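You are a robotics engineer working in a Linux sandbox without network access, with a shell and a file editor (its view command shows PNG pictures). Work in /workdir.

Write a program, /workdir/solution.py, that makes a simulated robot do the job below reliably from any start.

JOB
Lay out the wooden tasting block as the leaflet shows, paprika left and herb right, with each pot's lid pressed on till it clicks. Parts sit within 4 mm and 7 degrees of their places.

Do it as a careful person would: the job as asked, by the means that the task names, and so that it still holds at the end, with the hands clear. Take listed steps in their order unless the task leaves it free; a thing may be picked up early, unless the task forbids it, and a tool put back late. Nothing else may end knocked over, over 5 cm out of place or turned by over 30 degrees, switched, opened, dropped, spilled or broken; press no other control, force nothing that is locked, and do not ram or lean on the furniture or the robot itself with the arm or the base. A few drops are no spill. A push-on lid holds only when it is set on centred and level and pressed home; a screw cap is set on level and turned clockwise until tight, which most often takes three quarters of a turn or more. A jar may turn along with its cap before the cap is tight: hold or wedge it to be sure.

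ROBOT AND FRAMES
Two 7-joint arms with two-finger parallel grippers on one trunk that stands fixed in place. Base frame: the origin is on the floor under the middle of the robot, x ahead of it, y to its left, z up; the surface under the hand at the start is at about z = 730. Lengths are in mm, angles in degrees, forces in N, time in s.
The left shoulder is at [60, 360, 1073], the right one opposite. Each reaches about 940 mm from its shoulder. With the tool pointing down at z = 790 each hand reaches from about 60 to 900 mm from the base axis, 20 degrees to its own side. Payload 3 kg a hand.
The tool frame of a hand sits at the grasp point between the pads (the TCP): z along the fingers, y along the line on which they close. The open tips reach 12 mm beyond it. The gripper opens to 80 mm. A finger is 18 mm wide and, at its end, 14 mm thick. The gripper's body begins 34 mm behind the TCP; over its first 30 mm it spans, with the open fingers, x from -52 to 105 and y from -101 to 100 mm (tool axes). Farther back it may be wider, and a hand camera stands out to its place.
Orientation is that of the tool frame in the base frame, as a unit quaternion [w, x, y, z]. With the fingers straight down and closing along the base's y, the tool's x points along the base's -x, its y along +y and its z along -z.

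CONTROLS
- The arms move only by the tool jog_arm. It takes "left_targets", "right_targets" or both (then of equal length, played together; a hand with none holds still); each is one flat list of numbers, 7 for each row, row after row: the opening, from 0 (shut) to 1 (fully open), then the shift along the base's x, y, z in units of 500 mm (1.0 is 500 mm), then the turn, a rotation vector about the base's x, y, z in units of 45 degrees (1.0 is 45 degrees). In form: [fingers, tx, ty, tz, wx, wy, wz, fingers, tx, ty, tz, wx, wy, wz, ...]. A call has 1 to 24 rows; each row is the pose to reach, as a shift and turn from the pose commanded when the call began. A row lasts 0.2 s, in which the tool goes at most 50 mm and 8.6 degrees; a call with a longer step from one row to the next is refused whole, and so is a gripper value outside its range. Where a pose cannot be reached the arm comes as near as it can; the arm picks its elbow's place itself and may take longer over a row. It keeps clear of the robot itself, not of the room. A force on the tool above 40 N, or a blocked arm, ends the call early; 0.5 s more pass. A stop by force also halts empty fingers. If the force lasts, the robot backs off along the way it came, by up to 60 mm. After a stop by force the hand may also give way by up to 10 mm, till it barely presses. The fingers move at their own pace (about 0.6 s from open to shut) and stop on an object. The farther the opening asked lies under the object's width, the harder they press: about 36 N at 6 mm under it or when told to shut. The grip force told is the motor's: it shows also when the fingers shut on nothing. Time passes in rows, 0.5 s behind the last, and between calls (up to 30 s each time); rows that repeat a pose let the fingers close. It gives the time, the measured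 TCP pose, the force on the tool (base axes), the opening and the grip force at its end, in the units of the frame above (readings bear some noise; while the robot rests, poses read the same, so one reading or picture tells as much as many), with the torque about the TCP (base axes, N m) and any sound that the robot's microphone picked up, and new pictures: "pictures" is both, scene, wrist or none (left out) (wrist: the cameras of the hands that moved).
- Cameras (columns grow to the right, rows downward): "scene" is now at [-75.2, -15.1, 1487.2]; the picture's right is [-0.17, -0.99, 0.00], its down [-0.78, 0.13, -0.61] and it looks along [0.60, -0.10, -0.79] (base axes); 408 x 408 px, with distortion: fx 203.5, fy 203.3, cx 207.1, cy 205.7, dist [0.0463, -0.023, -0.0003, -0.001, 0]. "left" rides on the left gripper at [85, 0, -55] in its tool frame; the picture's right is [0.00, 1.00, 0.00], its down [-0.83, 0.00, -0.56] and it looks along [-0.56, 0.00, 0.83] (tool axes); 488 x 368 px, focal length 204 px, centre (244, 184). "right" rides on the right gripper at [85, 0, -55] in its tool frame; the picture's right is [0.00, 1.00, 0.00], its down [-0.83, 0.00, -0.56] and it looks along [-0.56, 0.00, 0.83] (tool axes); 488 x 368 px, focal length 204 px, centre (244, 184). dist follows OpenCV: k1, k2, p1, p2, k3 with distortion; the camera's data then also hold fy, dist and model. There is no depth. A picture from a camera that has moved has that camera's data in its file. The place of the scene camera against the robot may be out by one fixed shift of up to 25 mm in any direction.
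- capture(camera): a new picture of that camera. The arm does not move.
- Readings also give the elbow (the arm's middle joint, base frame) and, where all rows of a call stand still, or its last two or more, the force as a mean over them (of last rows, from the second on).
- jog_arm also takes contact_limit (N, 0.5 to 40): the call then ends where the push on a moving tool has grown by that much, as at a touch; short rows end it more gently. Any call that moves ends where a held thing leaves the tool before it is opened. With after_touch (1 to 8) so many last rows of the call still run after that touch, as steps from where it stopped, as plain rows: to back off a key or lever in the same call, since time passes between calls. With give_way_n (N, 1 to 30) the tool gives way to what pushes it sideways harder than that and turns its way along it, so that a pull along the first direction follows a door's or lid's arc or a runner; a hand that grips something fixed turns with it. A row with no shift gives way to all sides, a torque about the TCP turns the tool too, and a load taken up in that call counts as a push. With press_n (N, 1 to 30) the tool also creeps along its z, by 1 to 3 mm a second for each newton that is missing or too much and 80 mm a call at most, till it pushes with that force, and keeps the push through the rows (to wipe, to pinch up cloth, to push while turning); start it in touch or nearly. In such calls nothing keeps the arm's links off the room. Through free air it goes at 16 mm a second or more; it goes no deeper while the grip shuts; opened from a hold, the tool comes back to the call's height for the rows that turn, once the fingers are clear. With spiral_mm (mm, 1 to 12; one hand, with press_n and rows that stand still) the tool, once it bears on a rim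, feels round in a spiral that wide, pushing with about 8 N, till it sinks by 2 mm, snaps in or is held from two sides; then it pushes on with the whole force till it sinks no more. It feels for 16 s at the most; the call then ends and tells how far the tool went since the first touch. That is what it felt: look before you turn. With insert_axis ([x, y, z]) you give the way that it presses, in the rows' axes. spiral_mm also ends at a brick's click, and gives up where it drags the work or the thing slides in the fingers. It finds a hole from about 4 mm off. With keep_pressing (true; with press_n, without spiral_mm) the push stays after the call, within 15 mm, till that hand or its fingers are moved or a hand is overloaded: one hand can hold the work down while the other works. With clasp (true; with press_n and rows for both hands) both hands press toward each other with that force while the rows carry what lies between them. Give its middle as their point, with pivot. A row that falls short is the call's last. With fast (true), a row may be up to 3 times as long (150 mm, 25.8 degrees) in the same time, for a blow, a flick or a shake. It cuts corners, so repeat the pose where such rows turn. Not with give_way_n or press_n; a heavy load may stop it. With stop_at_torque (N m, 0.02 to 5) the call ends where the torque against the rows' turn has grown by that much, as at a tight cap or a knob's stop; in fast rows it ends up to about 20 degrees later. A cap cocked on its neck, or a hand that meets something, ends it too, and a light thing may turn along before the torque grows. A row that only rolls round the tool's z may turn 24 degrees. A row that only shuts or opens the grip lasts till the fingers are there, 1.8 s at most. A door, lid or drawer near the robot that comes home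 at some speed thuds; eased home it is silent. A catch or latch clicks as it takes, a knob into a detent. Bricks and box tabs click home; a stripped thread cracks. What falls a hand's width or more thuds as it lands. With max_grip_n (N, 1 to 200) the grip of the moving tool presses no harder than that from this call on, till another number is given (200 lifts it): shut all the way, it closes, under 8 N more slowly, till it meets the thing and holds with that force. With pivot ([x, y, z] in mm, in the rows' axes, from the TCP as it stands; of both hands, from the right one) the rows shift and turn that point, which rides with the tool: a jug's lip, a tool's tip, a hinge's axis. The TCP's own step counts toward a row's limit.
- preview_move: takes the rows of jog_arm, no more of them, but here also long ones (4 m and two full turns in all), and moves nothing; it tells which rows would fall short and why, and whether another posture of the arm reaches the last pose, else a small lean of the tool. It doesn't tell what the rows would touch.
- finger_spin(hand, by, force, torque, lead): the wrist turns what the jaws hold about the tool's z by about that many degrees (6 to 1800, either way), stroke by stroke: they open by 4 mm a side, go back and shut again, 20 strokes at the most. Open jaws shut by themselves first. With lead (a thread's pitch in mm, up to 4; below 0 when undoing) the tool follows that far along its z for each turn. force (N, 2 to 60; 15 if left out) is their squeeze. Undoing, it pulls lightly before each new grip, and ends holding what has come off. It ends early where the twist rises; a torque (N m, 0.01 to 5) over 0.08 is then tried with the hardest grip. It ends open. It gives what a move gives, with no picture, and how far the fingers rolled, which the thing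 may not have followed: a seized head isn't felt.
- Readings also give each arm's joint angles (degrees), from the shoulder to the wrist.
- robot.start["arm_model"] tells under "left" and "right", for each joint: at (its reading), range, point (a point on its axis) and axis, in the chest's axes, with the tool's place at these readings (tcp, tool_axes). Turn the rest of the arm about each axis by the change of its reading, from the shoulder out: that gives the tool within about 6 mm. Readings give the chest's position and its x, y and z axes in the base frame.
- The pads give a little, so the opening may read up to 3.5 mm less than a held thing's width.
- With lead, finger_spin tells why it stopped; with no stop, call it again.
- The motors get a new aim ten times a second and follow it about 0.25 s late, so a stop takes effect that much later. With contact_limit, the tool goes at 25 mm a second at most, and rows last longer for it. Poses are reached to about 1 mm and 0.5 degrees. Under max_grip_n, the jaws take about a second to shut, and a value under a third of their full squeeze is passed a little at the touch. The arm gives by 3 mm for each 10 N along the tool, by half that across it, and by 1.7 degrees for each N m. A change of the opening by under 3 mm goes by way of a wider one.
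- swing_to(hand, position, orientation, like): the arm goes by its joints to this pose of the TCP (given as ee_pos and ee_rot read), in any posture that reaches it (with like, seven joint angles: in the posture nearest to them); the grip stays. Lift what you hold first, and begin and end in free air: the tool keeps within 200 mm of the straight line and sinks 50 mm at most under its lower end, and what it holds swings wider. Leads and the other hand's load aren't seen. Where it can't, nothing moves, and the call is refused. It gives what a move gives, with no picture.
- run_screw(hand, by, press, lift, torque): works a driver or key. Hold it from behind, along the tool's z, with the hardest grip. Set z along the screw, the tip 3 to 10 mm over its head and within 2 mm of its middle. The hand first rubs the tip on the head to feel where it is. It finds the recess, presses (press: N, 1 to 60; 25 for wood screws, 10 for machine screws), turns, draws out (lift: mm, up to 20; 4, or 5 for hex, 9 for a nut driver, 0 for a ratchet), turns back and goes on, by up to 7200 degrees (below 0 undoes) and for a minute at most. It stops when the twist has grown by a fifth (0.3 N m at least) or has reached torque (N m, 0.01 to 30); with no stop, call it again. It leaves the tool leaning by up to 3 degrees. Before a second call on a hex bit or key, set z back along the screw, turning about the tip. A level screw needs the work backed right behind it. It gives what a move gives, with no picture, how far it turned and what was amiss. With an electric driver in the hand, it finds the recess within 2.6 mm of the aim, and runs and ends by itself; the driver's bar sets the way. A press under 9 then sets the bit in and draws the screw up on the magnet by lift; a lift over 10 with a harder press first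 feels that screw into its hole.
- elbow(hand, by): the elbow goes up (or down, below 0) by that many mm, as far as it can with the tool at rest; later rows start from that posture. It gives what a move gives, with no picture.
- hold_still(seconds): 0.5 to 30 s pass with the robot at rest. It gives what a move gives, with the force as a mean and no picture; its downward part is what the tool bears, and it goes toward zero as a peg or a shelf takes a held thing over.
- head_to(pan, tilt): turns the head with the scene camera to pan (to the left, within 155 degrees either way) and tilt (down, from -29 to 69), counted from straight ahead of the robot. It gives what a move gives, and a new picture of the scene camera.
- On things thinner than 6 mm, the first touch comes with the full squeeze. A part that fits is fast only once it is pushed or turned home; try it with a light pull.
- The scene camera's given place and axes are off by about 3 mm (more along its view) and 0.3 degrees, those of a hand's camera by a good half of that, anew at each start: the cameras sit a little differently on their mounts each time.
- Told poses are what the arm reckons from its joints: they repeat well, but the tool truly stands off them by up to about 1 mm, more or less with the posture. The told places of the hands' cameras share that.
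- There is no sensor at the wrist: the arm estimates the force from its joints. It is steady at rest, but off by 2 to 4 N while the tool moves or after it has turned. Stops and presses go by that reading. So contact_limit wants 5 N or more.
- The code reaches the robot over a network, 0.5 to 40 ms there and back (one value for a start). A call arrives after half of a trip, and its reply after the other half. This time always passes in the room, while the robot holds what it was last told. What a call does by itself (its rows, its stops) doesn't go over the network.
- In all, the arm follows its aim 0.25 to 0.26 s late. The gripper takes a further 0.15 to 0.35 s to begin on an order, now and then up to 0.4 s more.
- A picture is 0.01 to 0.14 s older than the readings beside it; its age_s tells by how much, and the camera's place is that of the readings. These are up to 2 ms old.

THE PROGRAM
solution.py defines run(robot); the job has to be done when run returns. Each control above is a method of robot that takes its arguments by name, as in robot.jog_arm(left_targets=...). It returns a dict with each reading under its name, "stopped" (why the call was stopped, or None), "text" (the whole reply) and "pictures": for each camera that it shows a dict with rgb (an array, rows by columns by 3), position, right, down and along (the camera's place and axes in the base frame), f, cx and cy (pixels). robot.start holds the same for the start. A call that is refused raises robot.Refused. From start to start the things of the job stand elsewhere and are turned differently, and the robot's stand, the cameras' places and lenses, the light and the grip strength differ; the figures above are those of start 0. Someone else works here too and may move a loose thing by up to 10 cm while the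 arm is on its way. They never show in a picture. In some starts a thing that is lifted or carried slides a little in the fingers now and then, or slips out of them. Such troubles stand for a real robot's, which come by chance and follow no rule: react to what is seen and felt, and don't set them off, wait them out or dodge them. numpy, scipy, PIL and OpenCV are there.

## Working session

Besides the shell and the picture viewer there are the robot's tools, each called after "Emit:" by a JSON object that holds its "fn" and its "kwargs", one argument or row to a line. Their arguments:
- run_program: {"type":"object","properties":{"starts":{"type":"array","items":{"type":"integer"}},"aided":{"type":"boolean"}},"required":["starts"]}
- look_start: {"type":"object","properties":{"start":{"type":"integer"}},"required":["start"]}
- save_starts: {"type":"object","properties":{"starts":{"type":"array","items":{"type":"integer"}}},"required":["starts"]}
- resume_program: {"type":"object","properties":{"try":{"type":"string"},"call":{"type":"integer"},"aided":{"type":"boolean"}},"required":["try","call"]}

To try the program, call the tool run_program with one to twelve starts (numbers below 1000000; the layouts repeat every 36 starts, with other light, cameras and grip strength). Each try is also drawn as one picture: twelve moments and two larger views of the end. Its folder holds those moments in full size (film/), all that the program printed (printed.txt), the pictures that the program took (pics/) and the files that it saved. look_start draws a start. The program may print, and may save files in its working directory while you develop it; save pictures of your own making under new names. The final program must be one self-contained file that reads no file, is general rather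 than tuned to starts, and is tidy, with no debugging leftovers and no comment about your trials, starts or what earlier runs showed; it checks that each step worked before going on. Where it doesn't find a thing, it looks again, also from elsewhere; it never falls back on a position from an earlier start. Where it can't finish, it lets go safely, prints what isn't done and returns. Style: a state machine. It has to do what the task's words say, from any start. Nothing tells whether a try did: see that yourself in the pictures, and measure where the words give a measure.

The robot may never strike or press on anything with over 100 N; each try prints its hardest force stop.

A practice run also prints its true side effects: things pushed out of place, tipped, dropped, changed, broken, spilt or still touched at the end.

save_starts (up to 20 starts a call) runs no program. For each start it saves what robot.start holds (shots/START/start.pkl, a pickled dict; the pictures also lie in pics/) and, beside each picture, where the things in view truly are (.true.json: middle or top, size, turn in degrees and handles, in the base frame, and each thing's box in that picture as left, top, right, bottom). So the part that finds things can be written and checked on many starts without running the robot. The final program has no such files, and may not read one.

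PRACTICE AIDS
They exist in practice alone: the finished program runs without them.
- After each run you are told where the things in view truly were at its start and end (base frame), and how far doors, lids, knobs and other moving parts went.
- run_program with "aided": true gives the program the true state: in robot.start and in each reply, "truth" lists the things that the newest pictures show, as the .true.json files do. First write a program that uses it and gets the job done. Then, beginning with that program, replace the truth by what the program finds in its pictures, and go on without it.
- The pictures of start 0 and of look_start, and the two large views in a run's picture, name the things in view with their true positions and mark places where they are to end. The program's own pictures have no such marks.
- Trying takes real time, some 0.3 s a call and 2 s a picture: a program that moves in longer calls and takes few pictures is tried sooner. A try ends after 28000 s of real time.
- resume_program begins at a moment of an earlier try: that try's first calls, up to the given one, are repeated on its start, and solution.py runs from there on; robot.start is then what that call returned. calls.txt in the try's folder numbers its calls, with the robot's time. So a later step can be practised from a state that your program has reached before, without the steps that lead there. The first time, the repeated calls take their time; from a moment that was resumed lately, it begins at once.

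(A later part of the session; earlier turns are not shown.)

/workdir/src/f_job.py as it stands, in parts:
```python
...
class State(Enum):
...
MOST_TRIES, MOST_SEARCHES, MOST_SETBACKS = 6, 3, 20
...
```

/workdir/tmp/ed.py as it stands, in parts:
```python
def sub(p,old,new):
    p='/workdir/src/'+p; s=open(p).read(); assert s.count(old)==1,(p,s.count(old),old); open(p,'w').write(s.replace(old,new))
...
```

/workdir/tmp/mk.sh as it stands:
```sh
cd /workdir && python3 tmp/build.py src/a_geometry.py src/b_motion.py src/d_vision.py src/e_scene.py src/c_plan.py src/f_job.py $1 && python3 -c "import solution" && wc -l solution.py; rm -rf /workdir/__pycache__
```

```bash
cd /workdir; cat src/f_job.py; cat tmp/dev.py; echo ------; cat tmp/drop.py
```

```text
from c_plan import *


# ---------------------------------------------------------------------------------------------- the job

class State(Enum):
    WAKE = auto()
    SURVEY = auto()
    CALIBRATE = auto()
    TAKE_STOCK = auto()
    CHOOSE = auto()
    SEEK = auto()
    APPROACH = auto()
    GRASP = auto()
    CARRY = auto()
    INSERT = auto()
    PRESS_LID = auto()
    DIVERT = auto()
    RELEASE = auto()
    INSPECT = auto()
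    RECOVER = auto()
    FINISH = auto()
    DONE = auto()


# Rounds of views over the whole table: the hand, and its place and yaw.
SURVEYS = [[("left", (620, 140, 1000), 0), ("right", (620, -130, 1000), 0), ("right", (620, -380, 1000), 0)],
           [("left", (580, 230, 980), -25), ("left", (620, 0, 980), 0), ("right", (620, -250, 980), 0),
            ("right", (580, -470, 980), 25)],
           [("left", (520, 150, 1040), 10), ("left", (660, 60, 960), -30), ("right", (660, -260, 960), 30),
            ("right", (520, -350, 1040), -10)]]
# Offsets at which a part is tried over its opening, one after the other.
OFFSETS = [(0, 0), (3.5, 3.5), (0, 0), (0, 1.6), (0, -1.6), (1.4, 0), (-1.4, 0), (0, 3.2), (0, -3.2), (2.8, 0), (-2.8, 0)]
MOST_TRIES, MOST_SEARCHES, MOST_SETBACKS = 6, 3, 20


class Job:
    """The state machine. Each state is a method that takes one step, checks it and gives the next state."""

    def __init__(self, robot):
        self.body = Body(robot)
        self.arms = list(self.body.arms.values())
        self.scene = Scene()
        self.views, self.places = [], []
        self.transfer = None
        self.homes = {}
        self.visits, self.searches = Counter(), Counter()

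    def run(self):
        state = State.WAKE
        while state is not State.DONE:
            self.visits[state] += 1
            try:
                state = getattr(self, state.name.lower())()
            except Setback as setback:
                print(f"{state.name}: {setback}")
                state = State.RECOVER if self.visits[State.RECOVER] < MOST_SETBACKS + 5 else State.DONE
        self.report()

    # ------------------------------------------------------------------------------------------ looking

    def use(self, arm):
        """Only one arm is over the table at a time."""
        for other in self.arms:
            if other is not arm and not other.parked:
                other.travel(other.parking)

    def look(self, arm):
        picture = self.body.call("capture", camera=arm.name)["pictures"][arm.name]
        low, high, fingers = gripper_boxes(arm.opening)
        solids = [(arm.pose, a - 1, b + 1) for a, b in zip(low[:fingers + 1], high[:fingers + 1])]
        return View(picture, arm, solids + (self.held.solids if self.held else []))

    def look_from(self, stations):
        views = []
        for arm, pose in stations:
            self.use(arm)
            arm.travel(pose)
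            views.append(self.look(arm))
        return views

    def look_around(self, thing, arm=None):
        """Three views of a thing, from the hand that holds a part, or else from the nearer one."""
        nearer = max(self.arms, key=lambda arm: arm.kinematics.spare_reach(tool_pose(thing.pose[:3, 3])) - 60 * arm.parked)
        arm = self.held.carrier if self.held else arm or nearer
        return self.look_from([(arm, pose) for pose in arm.vantages(thing.pose)])

    def look_over_table(self, round_number):
        stations = [(self.body.arms[name], tool_pose(position, yaw, -15))
                    for name, position, yaw in SURVEYS[round_number % len(SURVEYS)]]
        return self.look_from([(arm, pose) for arm, pose in stations if not self.held or arm is self.held.carrier])

    # ------------------------------------------------------------------------------------------ what is where

    @property
    def held(self):
        return next((thing for thing in self.scene.things if thing.held), None)

    def occupant(self, place):
        return next((part for part in self.scene.others() if part.kind == place.kind
                     and part.carrier is place.carrier and distance(part.pose, place.pose) < 4), None)

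    def is_done(self, place):
        part = self.occupant(place)
        return part is not None and (part.kind != "lid" or part.clicked)

    def spare_parts(self, place):
        placed = [self.occupant(other) for other in self.places if self.is_done(other)]
        return [part for part in self.scene.others(*placed) if place.takes(part)]

    def missing(self):
        return [thing for thing in self.scene.things if thing.lost and self.searches[thing] < MOST_SEARCHES]

    # ------------------------------------------------------------------------------------------ getting ready

    def wake(self):
        for arm in self.arms:
            arm.set_opening(80.0)
            arm.unfold()
            arm.travel(arm.parking)
        return State.SURVEY

    def survey(self):
        if self.visits[State.SURVEY] > 2 * len(SURVEYS):
            return State.FINISH
        self.views = self.look_over_table(self.visits[State.SURVEY] - 1)
        return State.CALIBRATE if self.scene.find_block(self.views) else State.SURVEY

    def calibrate(self):
        """Find how each hand's camera sits on its mount, from the block's edges seen from three sides.
        The left arm is then made to agree with the right one on where the block is."""
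        block = self.scene.block
        for arm in reversed(self.arms):
            views = self.look_around(block, arm)
            found = fit(block.looks, block.pose, views, (), ON_LEVEL + MOUNT_PLAY, reaches=(6, 4, 3, 1.5, 1.5))
            if found.support < 0.6:
                return State.SURVEY
            if arm.name == "right":
                block.set_pose(found.pose)
            bias = shift(*(block.pose - found.pose)[:3, 3])
            arm.correct(bias, found.mount)
            self.views = [view.remounted(found.mount, bias) if view.arm is arm else view for view in self.views]
        return State.TAKE_STOCK

    def take_stock(self):
        if not self.scene.take_stock(self.views):
            return State.SURVEY
        self.places = leaflet_places(self.scene)
        self.homes = {part: Place(part.kind, part.flavour, part.carrier, part.local)
                      for part in self.scene.things if part.carrier}
        return State.CHOOSE

    # ------------------------------------------------------------------------------------------ one part

    def choose(self):
        """Plan for the leaflet's first place that is still open."""
        if self.missing():
            return State.SEEK
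        for place in self.places:
            ready = place.carrier.carrier is not None if place.kind == "lid" else True
            if ready and not (self.is_done(place) or place.carrier.lost or place.tries >= MOST_TRIES):
                place.tries += 1
                plans = [plan(self.scene, self.arms, part, place) for part in self.spare_parts(place)]
                self.transfer = min(plans, key=lambda transfer: transfer.cost, default=Transfer(np.inf))
                if self.transfer.arm:
                    return State.APPROACH
                place.tries = MOST_TRIES
        return State.INSPECT

    def seek(self):
        """Look for a lost thing near where it was, and then all over the table."""
        thing = self.missing()[0]
        self.searches[thing] += 1
        seats = [place for place in [self.homes.get(thing), *self.places]
                 if place and place.takes(thing) and not self.occupant(place)]
        views = self.look_around(thing)
        if not self.scene.find_again(thing, views, seats, area_around(thing.pose, 150)):
            views += self.look_over_table(self.searches[thing] - 1)
            self.scene.find_again(thing, views, seats, TABLE_AREA)
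        if not thing.lost:
            self.searches[thing] -= 0.75
        return State.SEEK if self.missing() else State.DIVERT if self.held else State.CHOOSE

    def watch(self, arm, goal, height, things):
        """Come down to a height over a goal, measuring some things on the way; tells whether they kept still."""
        poses, views = [thing.pose for thing in things], []
        arm.travel(arm.above(goal()))
        for lower in (False, True):
            if lower:
                arm.go(shift(z=height) @ goal(), 15)
            views.append(self.look(arm))
            for thing, pose in zip(things, poses):
                thing.lost = not self.scene.measure(thing, views)
                if thing.lost or distance(thing.pose, pose) > 6 or (
                        thing.kind not in ROUND and np.linalg.norm(rotation_between(thing.pose, pose)) > 3):
                    return False
        return True

    def approach(self):
        arm, part = self.transfer.arm, self.transfer.part
        self.use(arm)
        arm.set_opening(OPEN_TO_TAKE[part.kind])
        anchor = part.carrier if part.kind in THIN else part
        return State.GRASP if self.watch(arm, lambda: self.transfer.take, 45, [anchor]) else State.CHOOSE

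    def grasp(self):
        arm, part = self.transfer.arm, self.transfer.part
        part.lost = True
        arm.go(shift(z=30) @ self.transfer.take, 8)
        arm.line(self.transfer.take, 4, contact_limit=8)
        if distance(arm.pose, self.transfer.take) > 3.5:
            raise Setback(f"the fingers did not get round the {part}")
        arm.set_opening(0.0)
        if not holds(arm, part):
            raise Setback(f"the fingers did not close on the {part}")
        part.lost = False
        part.put_on(arm, inverse(self.transfer.grasp))
        arm.go(shift(z=25) @ arm.aim, 8)
        arm.rise(arm.TRAVEL_Z)
        return State.CARRY

    def carry(self):
        arm, place = self.transfer.arm, self.transfer.place
        targets = {"pot": [self.scene.block], "board": []}.get(place.carrier.kind, [place.carrier])
        steady = self.watch(arm, lambda: self.transfer.put, place.depth + 24, targets)
        if not holds(arm, self.transfer.part):
            raise Setback(f"the {self.transfer.part} slipped out")
        if not steady:
            return State.SEEK if self.missing() else State.DIVERT
        return State.PRESS_LID if place.carrier.kind == "pot" else State.INSERT

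    def insert(self):
        """Lower the part till it bears. It may have slid down in the fingers, so where it bears early, it is
        tried a little to the side as well: it is in when it goes much deeper than it does on the rim."""
        arm, place = self.transfer.arm, self.transfer.place
        lift, rim = place.depth + 24, 0.0
        for number, offset in enumerate(OFFSETS):
            put = place.pose @ shift(*offset) @ inverse(place.pose) @ self.transfer.put
            arm.go(shift(z=lift) @ put, 6)
            left = arm.touch(put, 8)
            if left < max(9, rim - 11) or not place.depth:
                return State.RELEASE
            rim = max(rim, left)
            lift = rim + 5 + (place.depth if number == 0 else 0)
            arm.go(shift(z=lift) @ put, 5)
        place.tries += 2
        raise Setback(f"the {self.transfer.part} did not go in")

    def press_lid(self):
        """Set the lid on, let it find the rim if it sits high, and press harder and harder till it clicks."""
        arm, put, clicks = self.transfer.arm, self.transfer.put, self.body.clicks
        arm.go(shift(z=self.transfer.place.depth + 14) @ put, 6)
        if arm.touch(put, 8) > 3 and self.body.clicks == clicks:
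            arm.jog([arm.aim] * 2, press_n=18, spiral_mm=4, insert_axis=[0, 0, -1])
        for force in (16, 22, 30):
            if self.body.clicks == clicks:
                arm.touch(arm.pose, force, step=1.0)
        if self.body.clicks == clicks:
            raise Setback(f"the {self.transfer.part} did not click")
        self.transfer.part.clicked = True
        return State.RELEASE

    def divert(self):
        """Plan anew with a part in the hand: on to its place, else back home, else down on the board."""
        part, goal = self.held, self.transfer.place
        goal.tries += 1
        places = [goal, self.homes.get(part), *resting_places(self.scene, [self.transfer.arm], part)]
        usable = [place for place in places if place and place.tries < MOST_TRIES and not place.carrier.lost]
        transfer = plan_onward(self.transfer, usable, self.scene.obstacles())
        if transfer is None:
            return State.FINISH
        self.transfer = transfer
        return State.CARRY

    def release(self):
        arm, part, place = self.transfer.arm, self.transfer.part, self.transfer.place
        arm.set_opening(OPEN_TO_LEAVE[part.kind])
        part.put_on(*((place.carrier, place.local) if place.depth else (None, place.pose)))
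        arm.go(shift(z=45) @ arm.aim, 10)
        views = [self.look(arm)]
        if place.depth:
            self.scene.measure(place.carrier.carrier or place.carrier, views)
        part.lost = not self.scene.confirm(part, views)
        arm.rise(arm.TRAVEL_Z)
        return State.CHOOSE

    # ------------------------------------------------------------------------------------------ ending

    def recover(self):
        """After a setback: take the hand out of the way, and carry on from what it holds."""
        if not self.places:
            return State.WAKE if self.visits[State.RECOVER] < 4 else State.FINISH
        part = self.held
        if part and not holds(part.carrier, part):
            part.put_on(None, part.pose)
            part.lost = True
        for arm in self.arms:
            if arm.aim[2, 3] < arm.TRAVEL_Z - 3:
                if not part and arm.asked_opening == 0:
                    arm.set_opening(OPEN_TO_TAKE[self.transfer.part.kind])
                arm.rise(arm.TRAVEL_Z, 10)
        if self.visits[State.RECOVER] > MOST_SETBACKS:
            return State.FINISH
        return State.DIVERT if self.held else State.CHOOSE

    def inspect(self):
        """Look the block over from three sides; whatever is not in its place is sought and put there."""
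        if self.visits[State.INSPECT] > 3:
            return State.FINISH
        block = self.scene.block
        views = self.look_around(block)
        block.lost = not self.scene.measure(block, views)
        parts = [part for part in map(self.occupant, self.places) if part and not block.lost]
        for part in parts:
            covered = any(other.carrier is part for other in parts)
            part.lost = not (covered or self.scene.confirm(part, views))
        return State.CHOOSE if self.missing() else State.FINISH

    def finish(self):
        """Set down what is still in a hand, and take both hands away."""
        part = self.held
        if part:
            arm = part.carrier
            for _ in range(3):
                if arm.line(shift(z=-65) @ arm.aim, 4, contact_limit=8)["stopped"]:
                    break
            arm.set_opening(OPEN_TO_LEAVE[part.kind])
            part.put_on(None, part.pose)
        for arm in self.arms:
            if not arm.parked:
                arm.travel(arm.parking)
        return State.DONE

    def report(self):
        undone = Counter(f"{place.flavour} {place.kind}" for place in self.places if not self.is_done(place))
        if not self.places:
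            print("Not done: the set was not found complete, so nothing was laid out.")
        elif undone:
            print("Not done:", ", ".join(f"{count} x {name}" for name, count in undone.items()))
        else:
            print("Done: every part is in its place, and both lids clicked.")


def holds(arm, part):
    low, high = OPEN_HOLDING[part.kind]
    return low < arm.opening < high


def run(robot):
    Job(robot).run()
import pickle, time, traceback
LOG, CALLS, NOTES = [], [], []
CUR = {'state': '', 'job': None}
def note(*a):
    j = CUR['job']
    NOTES.append('%6.1f #%d ' % (j.body.reading['time_s'], len(CALLS)) + ' '.join(str(x) for x in a))
def fmt(p):
    return '(%.1f %.1f %.1f y%.1f l%.1f)' % (*p[:3, 3], yaw_of(p), lean_of(p))
class Proxy:
    def __init__(s, r): s._r = r; s.start = r.start; s.Refused = r.Refused
    def __getattr__(s, n):
        f = getattr(s._r, n)
        def g(**k):
            r = f(**k); CALLS.append((n, k, {a: b for a, b in r.items() if a not in ('pictures', 'truth')}))
            if n == 'capture':
                P = dict(r['pictures'][k['camera']]); j = CUR['job']
                P['tag'] = CUR['state']; P['truth'] = r.get('truth'); P['t'] = j.body.reading['time_s']; P['call'] = len(CALLS)
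                if k['camera'] != 'scene':
                    arm = j.body.arms[k['camera']]
                    P['ee'] = arm.pose[:3, 3]; P['R'] = arm.pose[:3, :3]; P['opening'] = arm.opening; P['hand'] = arm.name; P['mount'] = arm.mount; P['bias'] = arm.bias
                    P['things'] = [(t.kind, t.flavour, t.pose, t.lost, t.held, j.scene.things.index(t.carrier) if t.carrier in j.scene.things else None) for t in j.scene.things]
                LOG.append(P)
            if r.get('heard'): note('  HEARD', r['heard'])
            if r.get('stopped') and 'as much as was asked' not in r['stopped']: note('  STOPPED', r['stopped'])
            return r
        return g
def _wrap_state(name):
    f = getattr(Job, name)
    def g(self):
        t = self.transfer
        CUR['state'] = name + (' %s' % t.part if t and t.part and name not in ('choose', 'inspect', 'seek', 'finish') else '')
        note(CUR['state'].upper(), 'pic', len(LOG))
        try: r = f(self)
        except Setback as e:
            note('  SETBACK', e); raise
        if name in ('choose', 'divert') and r.name in ('APPROACH', 'CARRY'):
            t = self.transfer
            note('  plan', t.part, t.arm.name, 'cost %.0f' % t.cost, 'tilt %.0f' % tool_angles(t.take)[1], 'from', fmt(t.part.pose), 'to', t.place.carrier, fmt(t.place.pose), 'spin %.0f' % t.spin)
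        if name == 'calibrate':
            for a in self.arms: note('  mount', a.name, np.round(a.bias[:3, 3], 1), np.round(a.mount[:3, 3], 2), np.round(rotation_between(np.eye(4), a.mount), 2))
        if name in ('take_stock', 'seek'):
            for t in self.scene.things:
                if t.carrier is None or t.lost: note('   ', t, fmt(t.pose), 'LOST' * bool(t.lost))
        return r
    setattr(Job, name, g)
for _s in State:
    if _s.name != 'DONE': _wrap_state(_s.name.lower())
_try_at = Scene.try_at
def _ta(self, thing, pose, views):
    r = _try_at(self, thing, pose, views)
    if not CUR['state'].startswith(('survey', 'take_stock')):
        d = inverse(pose) @ r[0].pose
        note('    fit', thing, len(views), 'n%d s%.2f l%.2f d%.2f a%.2f' % (r[0].count, r[0].support, r[0].last_support, r[0].doubt, r[1]), 'move %.1f %.1f %.2f' % (d[0, 3], d[1, 3], yaw_of(d)), fmt(r[0].pose))
    return r
Scene.try_at = _ta
_confirm = Scene.confirm
def _cf(self, thing, views):
    r = _confirm(self, thing, views)
    if thing.kind in THIN: note('    confirm', thing, r, '%.2f' % self.share(thing, views))
    return r
Scene.confirm = _cf
_touch = Arm.touch
def _tc(self, goal, force, step=2.5):
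    r = _touch(self, goal, force, step); note('    touch', force, 'left %.1f' % r, 'op', self.opening); return r
Arm.touch = _tc
def run(robot):
    t0 = time.process_time()
    job = Job(Proxy(robot)); CUR['job'] = job
    try: job.run()
    except Exception:
        print(traceback.format_exc()[-900:])
    finally:
        note('END cpu %.0f' % (time.process_time() - t0))
        open('notes.txt', 'w').write('\n'.join(NOTES) + '\n')
        pickle.dump(LOG, open('log.pkl', 'wb')); pickle.dump(CALLS, open('calls.pkl', 'wb'))
------
import pickle, time, traceback
LOG, CALLS, NOTES = [], [], []
CUR = {'state': '', 'job': None}
def note(*a):
    j = CUR['job']
    NOTES.append('%6.1f #%d ' % (j.body.reading['time_s'], len(CALLS)) + ' '.join(str(x) for x in a))
def fmt(p):
    return '(%.1f %.1f %.1f y%.1f l%.1f)' % (*p[:3, 3], yaw_of(p), lean_of(p))
class Proxy:
    def __init__(s, r): s._r = r; s.start = r.start; s.Refused = r.Refused
    def __getattr__(s, n):
        f = getattr(s._r, n)
        def g(**k):
            r = f(**k); CALLS.append((n, k, {a: b for a, b in r.items() if a not in ('pictures', 'truth')}))
            if n == 'capture':
                P = dict(r['pictures'][k['camera']]); j = CUR['job']
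                P['tag'] = CUR['state']; P['truth'] = r.get('truth'); P['t'] = j.body.reading['time_s']; P['call'] = len(CALLS)
                if k['camera'] != 'scene':
                    arm = j.body.arms[k['camera']]
                    P['ee'] = arm.pose[:3, 3]; P['R'] = arm.pose[:3, :3]; P['opening'] = arm.opening; P['hand'] = arm.name; P['mount'] = arm.mount; P['bias'] = arm.bias
                    P['things'] = [(t.kind, t.flavour, t.pose, t.lost, t.held, j.scene.things.index(t.carrier) if t.carrier in j.scene.things else None) for t in j.scene.things]
                LOG.append(P)
            if r.get('heard'): note('  HEARD', r['heard'])
            if r.get('stopped') and 'as much as was asked' not in r['stopped']: note('  STOPPED', r['stopped'])
            return r
        return g
def _wrap_state(name):
    f = getattr(Job, name)
    def g(self):
        t = self.transfer
        CUR['state'] = name + (' %s' % t.part if t and t.part and name not in ('choose', 'inspect', 'seek', 'finish') else '')
        note(CUR['state'].upper(), 'pic', len(LOG))
        try: r = f(self)
        except Setback as e:
            note('  SETBACK', e); raise
        if name in ('choose', 'divert') and r.name in ('APPROACH', 'CARRY'):
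            t = self.transfer
            note('  plan', t.part, t.arm.name, 'cost %.0f' % t.cost, 'tilt %.0f' % tool_angles(t.take)[1], 'from', fmt(t.part.pose), 'to', t.place.carrier, fmt(t.place.pose), 'spin %.0f' % t.spin)
        if name == 'calibrate':
            for a in self.arms: note('  mount', a.name, np.round(a.bias[:3, 3], 1), np.round(a.mount[:3, 3], 2), np.round(rotation_between(np.eye(4), a.mount), 2))
        if name in ('take_stock', 'seek'):
            for t in self.scene.things:
                if t.carrier is None or t.lost: note('   ', t, fmt(t.pose), 'LOST' * bool(t.lost))
        return r
    setattr(Job, name, g)
for _s in State:
    if _s.name != 'DONE': _wrap_state(_s.name.lower())
_try_at = Scene.try_at
def _ta(self, thing, pose, views):
    r = _try_at(self, thing, pose, views)
    if not CUR['state'].startswith(('survey', 'take_stock')):
        d = inverse(pose) @ r[0].pose
        note('    fit', thing, len(views), 'n%d s%.2f l%.2f d%.2f a%.2f' % (r[0].count, r[0].support, r[0].last_support, r[0].doubt, r[1]), 'move %.1f %.1f %.2f' % (d[0, 3], d[1, 3], yaw_of(d)), fmt(r[0].pose))
    return r
Scene.try_at = _ta
_confirm = Scene.confirm
def _cf(self, thing, views):
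    r = _confirm(self, thing, views)
    if thing.kind in THIN: note('    confirm', thing, r, '%.2f' % self.share(thing, views))
    return r
Scene.confirm = _cf
_touch = Arm.touch
def _tc(self, goal, force, step=2.5):
    r = _touch(self, goal, force, step); note('    touch', force, 'left %.1f' % r, 'op', self.opening); return r
Arm.touch = _tc
def run(robot):
    t0 = time.process_time()
    job = Job(Proxy(robot)); CUR['job'] = job
    try: job.run()
    except Exception:
        print(traceback.format_exc()[-900:])
    finally:
        note('END cpu %.0f' % (time.process_time() - t0))
        open('notes.txt', 'w').write('\n'.join(NOTES) + '\n')
        pickle.dump(LOG, open('log.pkl', 'wb')); pickle.dump(CALLS, open('calls.pkl', 'wb'))
_carry = Job.carry
def _dc(self):
    t = self.transfer; arm, part = t.arm, t.part
    if not hasattr(self, 'rng'):
        self.rng = np.random.default_rng(int(abs(self.scene.block.pose[0, 3] * 1000))); self.n = self.rng.integers(2)
    self.n += 1
    if part.kind in THIN and self.n % 2:
        f = self.rng.choice([0, 0, self.rng.uniform(0.1, 0.5), self.rng.uniform(0.5, 1.0)])
        way = arm.route(arm.above(t.put))
        if f: arm.travel(way[int(f * 7.99)][0])
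        arm.asked_opening = 14.0
        d = np.r_[self.rng.normal(0, 8, 2), 10]
        arm.jog([shift(*(d * k)) @ arm.aim for k in (1, 2, 3)])
        part.put_on(None, part.pose); part.lost = True; self.searches[part] = 9; t.place.tries = 9
        CUR['state'] = 'dropped %s' % part; note('DROP', part, 'f %.2f' % f, 'pic', len(LOG))
        arm.set_opening(80.0)
        self.look_around(part)
        return State.CHOOSE
    return _carry(self)
Job.carry = _dc
_lp = leaflet_places
def leaflet_places(scene): return [p for p in _lp(scene) if p.kind in THIN]
Job.inspect = lambda self: State.DONE
Job.report = lambda self: None
```

```bash
cd /workdir; cat tmp/d1.py tmp/d2.py tmp/rv.py tmp/ed.py tmp/r1.py tmp/p2.py; ls runs | tail -5
```

```text
from rv import *
def drops(pat='019_start*'):
    out=[]
    for d in sorted(glob.glob('/workdir/runs/'+pat)):
        run=d.split('/')[-1]; L=load(run); idx=[i for i,P in enumerate(L) if P['tag'].startswith('dropped')]
        for i in idx[::3]:
            P=L[i]; name=P['tag'][8:]; known=[p@shift(z=33) for k,f,p,l,h,c in P['things'] if not l and f'{f or ""} {k}'.strip()==name]
            T={tuple(t['centre']):t for Q in L[i:i+3] for t in Q['truth'] if t['name'].endswith(name)}
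            prev=[o[3]['centre'] for o in out if o[0]==run and o[3]]
            c=[t for t in T.values() if all(np.linalg.norm(k[:3,3]-t['centre'])>11 for k in known) and all(np.linalg.norm(np.array(p)-t['centre'])>6 for p in prev)]
            out.append((run,i,name,min(c,key=lambda t:np.linalg.norm(np.array(t['centre'][:2])-L[i+1]['ee'][:2])) if c else None))
    return out
if __name__=='__main__':
    ims=[]
    for run,i,name,t in drops():
        L=load(run); print(run,i,name,t and (t['centre'],t['yaw'],t['tilt'],t.get('foot_top_z')))
        if not t: continue
        c=np.array(t['centre']); V=[mkview(P) for P in L[i:i+3]]; v=min(V,key=lambda v:np.linalg.norm(v.project(c)-[244,130])); p=v.project(c)
        im=cv2.resize(cv2.getRectSubPix(v.rgb.astype(np.uint8),(140,140),tuple(map(float,p))),(238,238),interpolation=cv2.INTER_CUBIC)[::-1,::-1].copy()
        cv2.putText(im,f"{run[9:]}:{i} {name[:9]} t{t['tilt']}",(3,13),0,0.45,(255,255,0),1); ims.append(im)
    save(ims,7)
from d1 import *
from multiprocessing import Pool
def boxdraw(im,v,kind,pose,off,sc):
    for lo,hi in SHAPES[kind]:
        c=np.array([[x,y,z] for x in (lo[0],hi[0]) for y in (lo[1],hi[1]) for z in (lo[2],hi[2])],float); p=(v.project(apply(pose,c))-off+0.5)*sc-0.5
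        for a in range(8):
            for b in (1,2,4):
                if not a&b: cv2.line(im,tuple((p[a]*8).astype(int).tolist()),tuple((p[a|b]*8).astype(int).tolist()),(0,255,255),1,cv2.LINE_AA,3)
def one(run):
    out=[]; extra=[]
    for _,i,name,t in drops(run):
        L=load(run); V=[mkview(P) for P in L[i:i+3]]; S=scene_at(L[i]); S.things+=extra
        kind=name.split()[-1]; th=Thing(kind,name.split()[0] if kind!='spoon' else None,np.eye(4)); t0=time.time()
        alike=[s for o in S.others() if o.tint==th.tint and o.kind in THIN+ROUND for s in o.solids]
        sil=Silhouettes(kind,th.tint,V,S.solids(th),alike); c=np.array(t['centre'])
        pose,q=sil.search((c[:2]-150,c[:2]+150)); th.local=pose; extra.append(th)
        cen=apply(pose,[0,0,{'cracker':33.5,'sign':32,'spoon':41}[kind]]); lean=lean_of(pose)
        if kind=='cracker' and abs(180-lean-t['tilt'])<abs(lean-t['tilt']): lean=180-lean
        v=min(V,key=lambda v:np.linalg.norm(v.project(c)-[244,130])); p=v.project(c)
        im=cv2.resize(cv2.getRectSubPix(v.rgb.astype(np.uint8),(140,140),tuple(map(float,p))),(210,210),interpolation=cv2.INTER_CUBIC)
        boxdraw(im,v,kind,pose,p-69.5,1.5); im=im[::-1,::-1].copy(); cv2.putText(im,f"{run[9:]}:{i} q{q:.2f}",(3,13),0,0.45,(255,255,0),1)
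        out.append((f"{run[9:]}:{i} {name} q{q:.2f} err {(cen-c).round(1)} tilt {t['tilt']} {lean:.0f} {time.time()-t0:.1f}s",im))
    return out
if __name__=='__main__':
    R=sum(Pool(2).map(one,[d.split('/')[-1] for d in sorted(glob.glob('/workdir/runs/019*'))]),[])
    print('\n'.join(r[0] for r in R)); save([r[1] for r in R],8)
import sys,glob,pickle,time; sys.path[:0]=['/workdir/src','/workdir/tmp']
from f_job import *
from types import SimpleNamespace as NS
from PIL import Image
from functools import lru_cache
np.set_printoptions(precision=2,suppress=True,linewidth=170)
@lru_cache(4)
def load(s): return pickle.load(open(sorted(glob.glob(f'/workdir/runs/*_start{s}/log.pkl' if '_' not in str(s) else f'/workdir/runs/{s}/log.pkl'))[-1],'rb'))
def handpose(P):
    T=shift(*P['ee']); T[:3,:3]=P['R']; return T
def scene_at(P):
    S=Scene(); S.things=[Thing(k,f,p,None,bool(l or h)) for k,f,p,l,h,c in P['things']]
    for t,(k,f,p,l,h,c) in zip(S.things,P['things']):
        if c is not None: t.put_on(S.things[c],inverse(P['things'][c][2])@p)
    S.block=S.things[0] if S.things else None; S.board=S.things[1] if len(S.things)>1 else None
    return S
def mkview(P,mount=None):
    T=handpose(P); held=[Thing(k,f,p) for k,f,p,l,h,c in P['things'] if h]
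    return View(P,NS(bias=P.get('bias',np.eye(4)),mount=P['mount'] if mount is None else mount,name=P['hand']),hand_solids(T,P['opening'])+[s for t in held for s in t.solids])
if 'hand_solids' not in globals():
    def hand_solids(T,op):
        lo,hi,n=gripper_boxes(op); return [(T,a-1,b+1) for a,b in zip(lo[:n+1],hi[:n+1])]
def draw(v,looks,pose,solids,sc=2,reach=1.5,im=None):
    im=cv2.resize(v.rgb.astype(np.uint8),None,fx=sc,fy=sc,interpolation=cv2.INTER_CUBIC) if im is None else np.ascontiguousarray(im[::-1,::-1])
    S=Sighting(looks,pose,[v],solids,reach); m,c=S.peaks()
    for p,o in zip(S.pixels,c&(np.abs(m)<0.8)): cv2.circle(im,tuple(int(round(x)) for x in (p+0.5)*sc-0.5),1,(0,255,255) if o else (255,0,255),-1)
    return np.ascontiguousarray(im[::-1,::-1])
def save(ims,nc):
    while len(ims)%nc: ims.append(ims[0]*0)
    Image.fromarray(np.vstack([np.hstack(ims[i:i+nc]) for i in range(0,len(ims),nc)])).save('/workdir/tmp/v.png')
if __name__=='__main__':
    sc=float(sys.argv[1]); nc=int(sys.argv[2]); ims=[]
    for a in sys.argv[3:]:
        s,i,*kinds=a.split(':'); P=load(s)[int(i)]; v=mkview(P); S=scene_at(P); im=None
        for t in S.things:
            if t.kind in kinds and not t.lost: im=draw(v,t.looks,t.pose,S.solids(t),sc,im=im)
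        if im is None: im=np.ascontiguousarray(cv2.resize(P['rgb'],None,fx=sc,fy=sc,interpolation=cv2.INTER_CUBIC)[::-1,::-1])
        cv2.putText(im,f"{s} {i} {P['tag']}",(5,15),0,0.5,(255,255,0),1); ims.append(im)
    save(ims,nc)
def sub(p,old,new):
    p='/workdir/src/'+p; s=open(p).read(); assert s.count(old)==1,(p,s.count(old),old); open(p,'w').write(s.replace(old,new))
def between(p,a,b,new):
    p='/workdir/src/'+p; s=open(p).read(); i=s.index(a); j=s.index(b,i) if b else len(s); open(p,'w').write(s[:i]+new+s[j:])
from rv import *
def body_at(s,n):
    d=sorted(glob.glob(f'/workdir/runs/016_start{s}'))[-1]; C=pickle.load(open(d+'/calls.pkl','rb'))
    r=NS(start=pickle.load(open(f'/workdir/shots/{s%36}/start.pkl','rb'))); b=Body(r)
    for c in C[:n]: b.reading={**b.reading,**c[2]}
    for a in b.arms.values(): a.aim=a.pose
    return b
if __name__=='__main__':
  for s,n,goal in ((226,212,tool_pose((801.4,-24.1,910),15.5-180,-16)),(226,212,tool_pose((801.4,-24.1,910),15.5,-16)),(228,224,None)):
    b=body_at(s,n); a=b.arms['left']
    if goal is None: continue
    try:
        for p,j in a.route(goal): print(p[:3,3],np.array(tool_angles(p)),j if j is None else j.round(),a.kinematics.spare_reach(p).round())
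    except Setback as e: print(e)
    print()
import sys,time; sys.path[:0]=['/workdir/src','/workdir/tmp']
from b_motion import *
from c_plan import *
from truth import *
import pickle
class R: pass
def scene_of(s):
    T=things(s); S=Scene()
    B=T['tasting block'][0]; S.block=Thing('block',None,planar(*B['centre'][:2],764,B['yaw']))
    H=[planar(*T[n][0]['centre'][:2],760,T[n][0]['yaw'])@shift(-34,-18) for n in('herb sign','paprika sign')]
    S.board=Thing('board',None,planar(*(H[0][:2,3]+H[1][:2,3])/2,740,yaw_of(H[0]))@shift(0,75)); S.things=[S.block,S.board]
    for Hh,fl,sg in zip(H,(['herb','paprika','herb'],['paprika','herb','paprika']),('herb','paprika')):
        h=Thing('holder',None,Hh); S.things.append(h)
        for o,f in zip(HOLDER_OPENINGS['cracker'],fl): S.things.append(Thing('cracker',f,shift(o[0],o[1],-16),h))
        S.things+=[Thing('sign',sg,shift(34,18,-16),h),Thing('spoon',None,shift(67,-18,-16),h)]
    for k,f,n in [('pot','paprika','paprika dip pot'),('pot','herb','herb dip pot'),('lid','paprika','orange pot lid'),('lid','herb','green pot lid')]:
        t=T[n][0]; P=planar(*t['centre'][:2],740,0)
        if t['tilt']>5: P=shift(*t['centre'])@turn('x',t['tilt']*(-1 if t['centre'][1]>-100 else 1))@shift(z=-6)
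        S.things.append(Thing(k,f,P))
    return S
if __name__=='__main__':
  for s in (range(36) if len(sys.argv)<2 else map(int,sys.argv[1:])):
    t0=time.time(); r=R(); r.start=pickle.load(open(f'/workdir/shots/{s}/start.pkl','rb')); body=Body(r); arms=list(body.arms.values())
    S=scene_of(s); out=[]; done=[]; pots={}
    for kind,fl in STEPS:
        sgn=-1 if fl=='paprika' else 1
        places=[Place(kind,fl,S.block,shift(sgn*o[0],o[1],-18)) for o in BLOCK_OPENINGS[kind]] if kind!='lid' else [Place(kind,fl,pots[fl],shift(z=31))]
        for place in places:
            for n in range(3):
                c=[p for p in S.all(kind) if p.flavour in(fl,None) and p not in done]
                t=min((plan(S,arms,p,place) for p in c),key=lambda t:t.cost)
                if not t.arm: out.append(f'{kind[:2]}{fl[0]}:NONE'); t=Transfer(0,None,c[0],place)
                elif t.cost>25: out.append(f'{kind[:2]}{fl[0]}:{t.arm.name[0].upper()}{lean_of(t.take@turn("y",180)):.0f}({t.cost:.0f})'+('' if t.place is place else '>%s'%t.place.pose[:2,3].round()))
                t.part.carrier=None; t.part.local=t.place.pose
                if t.place is place: break
            done.append(t.part)
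            if kind=='pot': pots[fl]=t.part
    print(s,*out,'%.0fs'%(time.time()-t0),flush=True)
019_start3
019_start4
019_start6
019_start7
019_start8
```

```bash
cd /workdir/tmp && python3 - <<'E'
from ed import *
sub('f_job.py',"""        if not thing.lost:
            self.searches[thing] -= 0.75
""","""        if not thing.lost and self.visits[State.SEEK] < MOST_SETBACKS:
            self.searches[thing] = 0
""")
E
cd /workdir; sh tmp/mk.sh tmp/dev.py; grep -c DROP solution.py
```

```text
1635 solution.py
0
```

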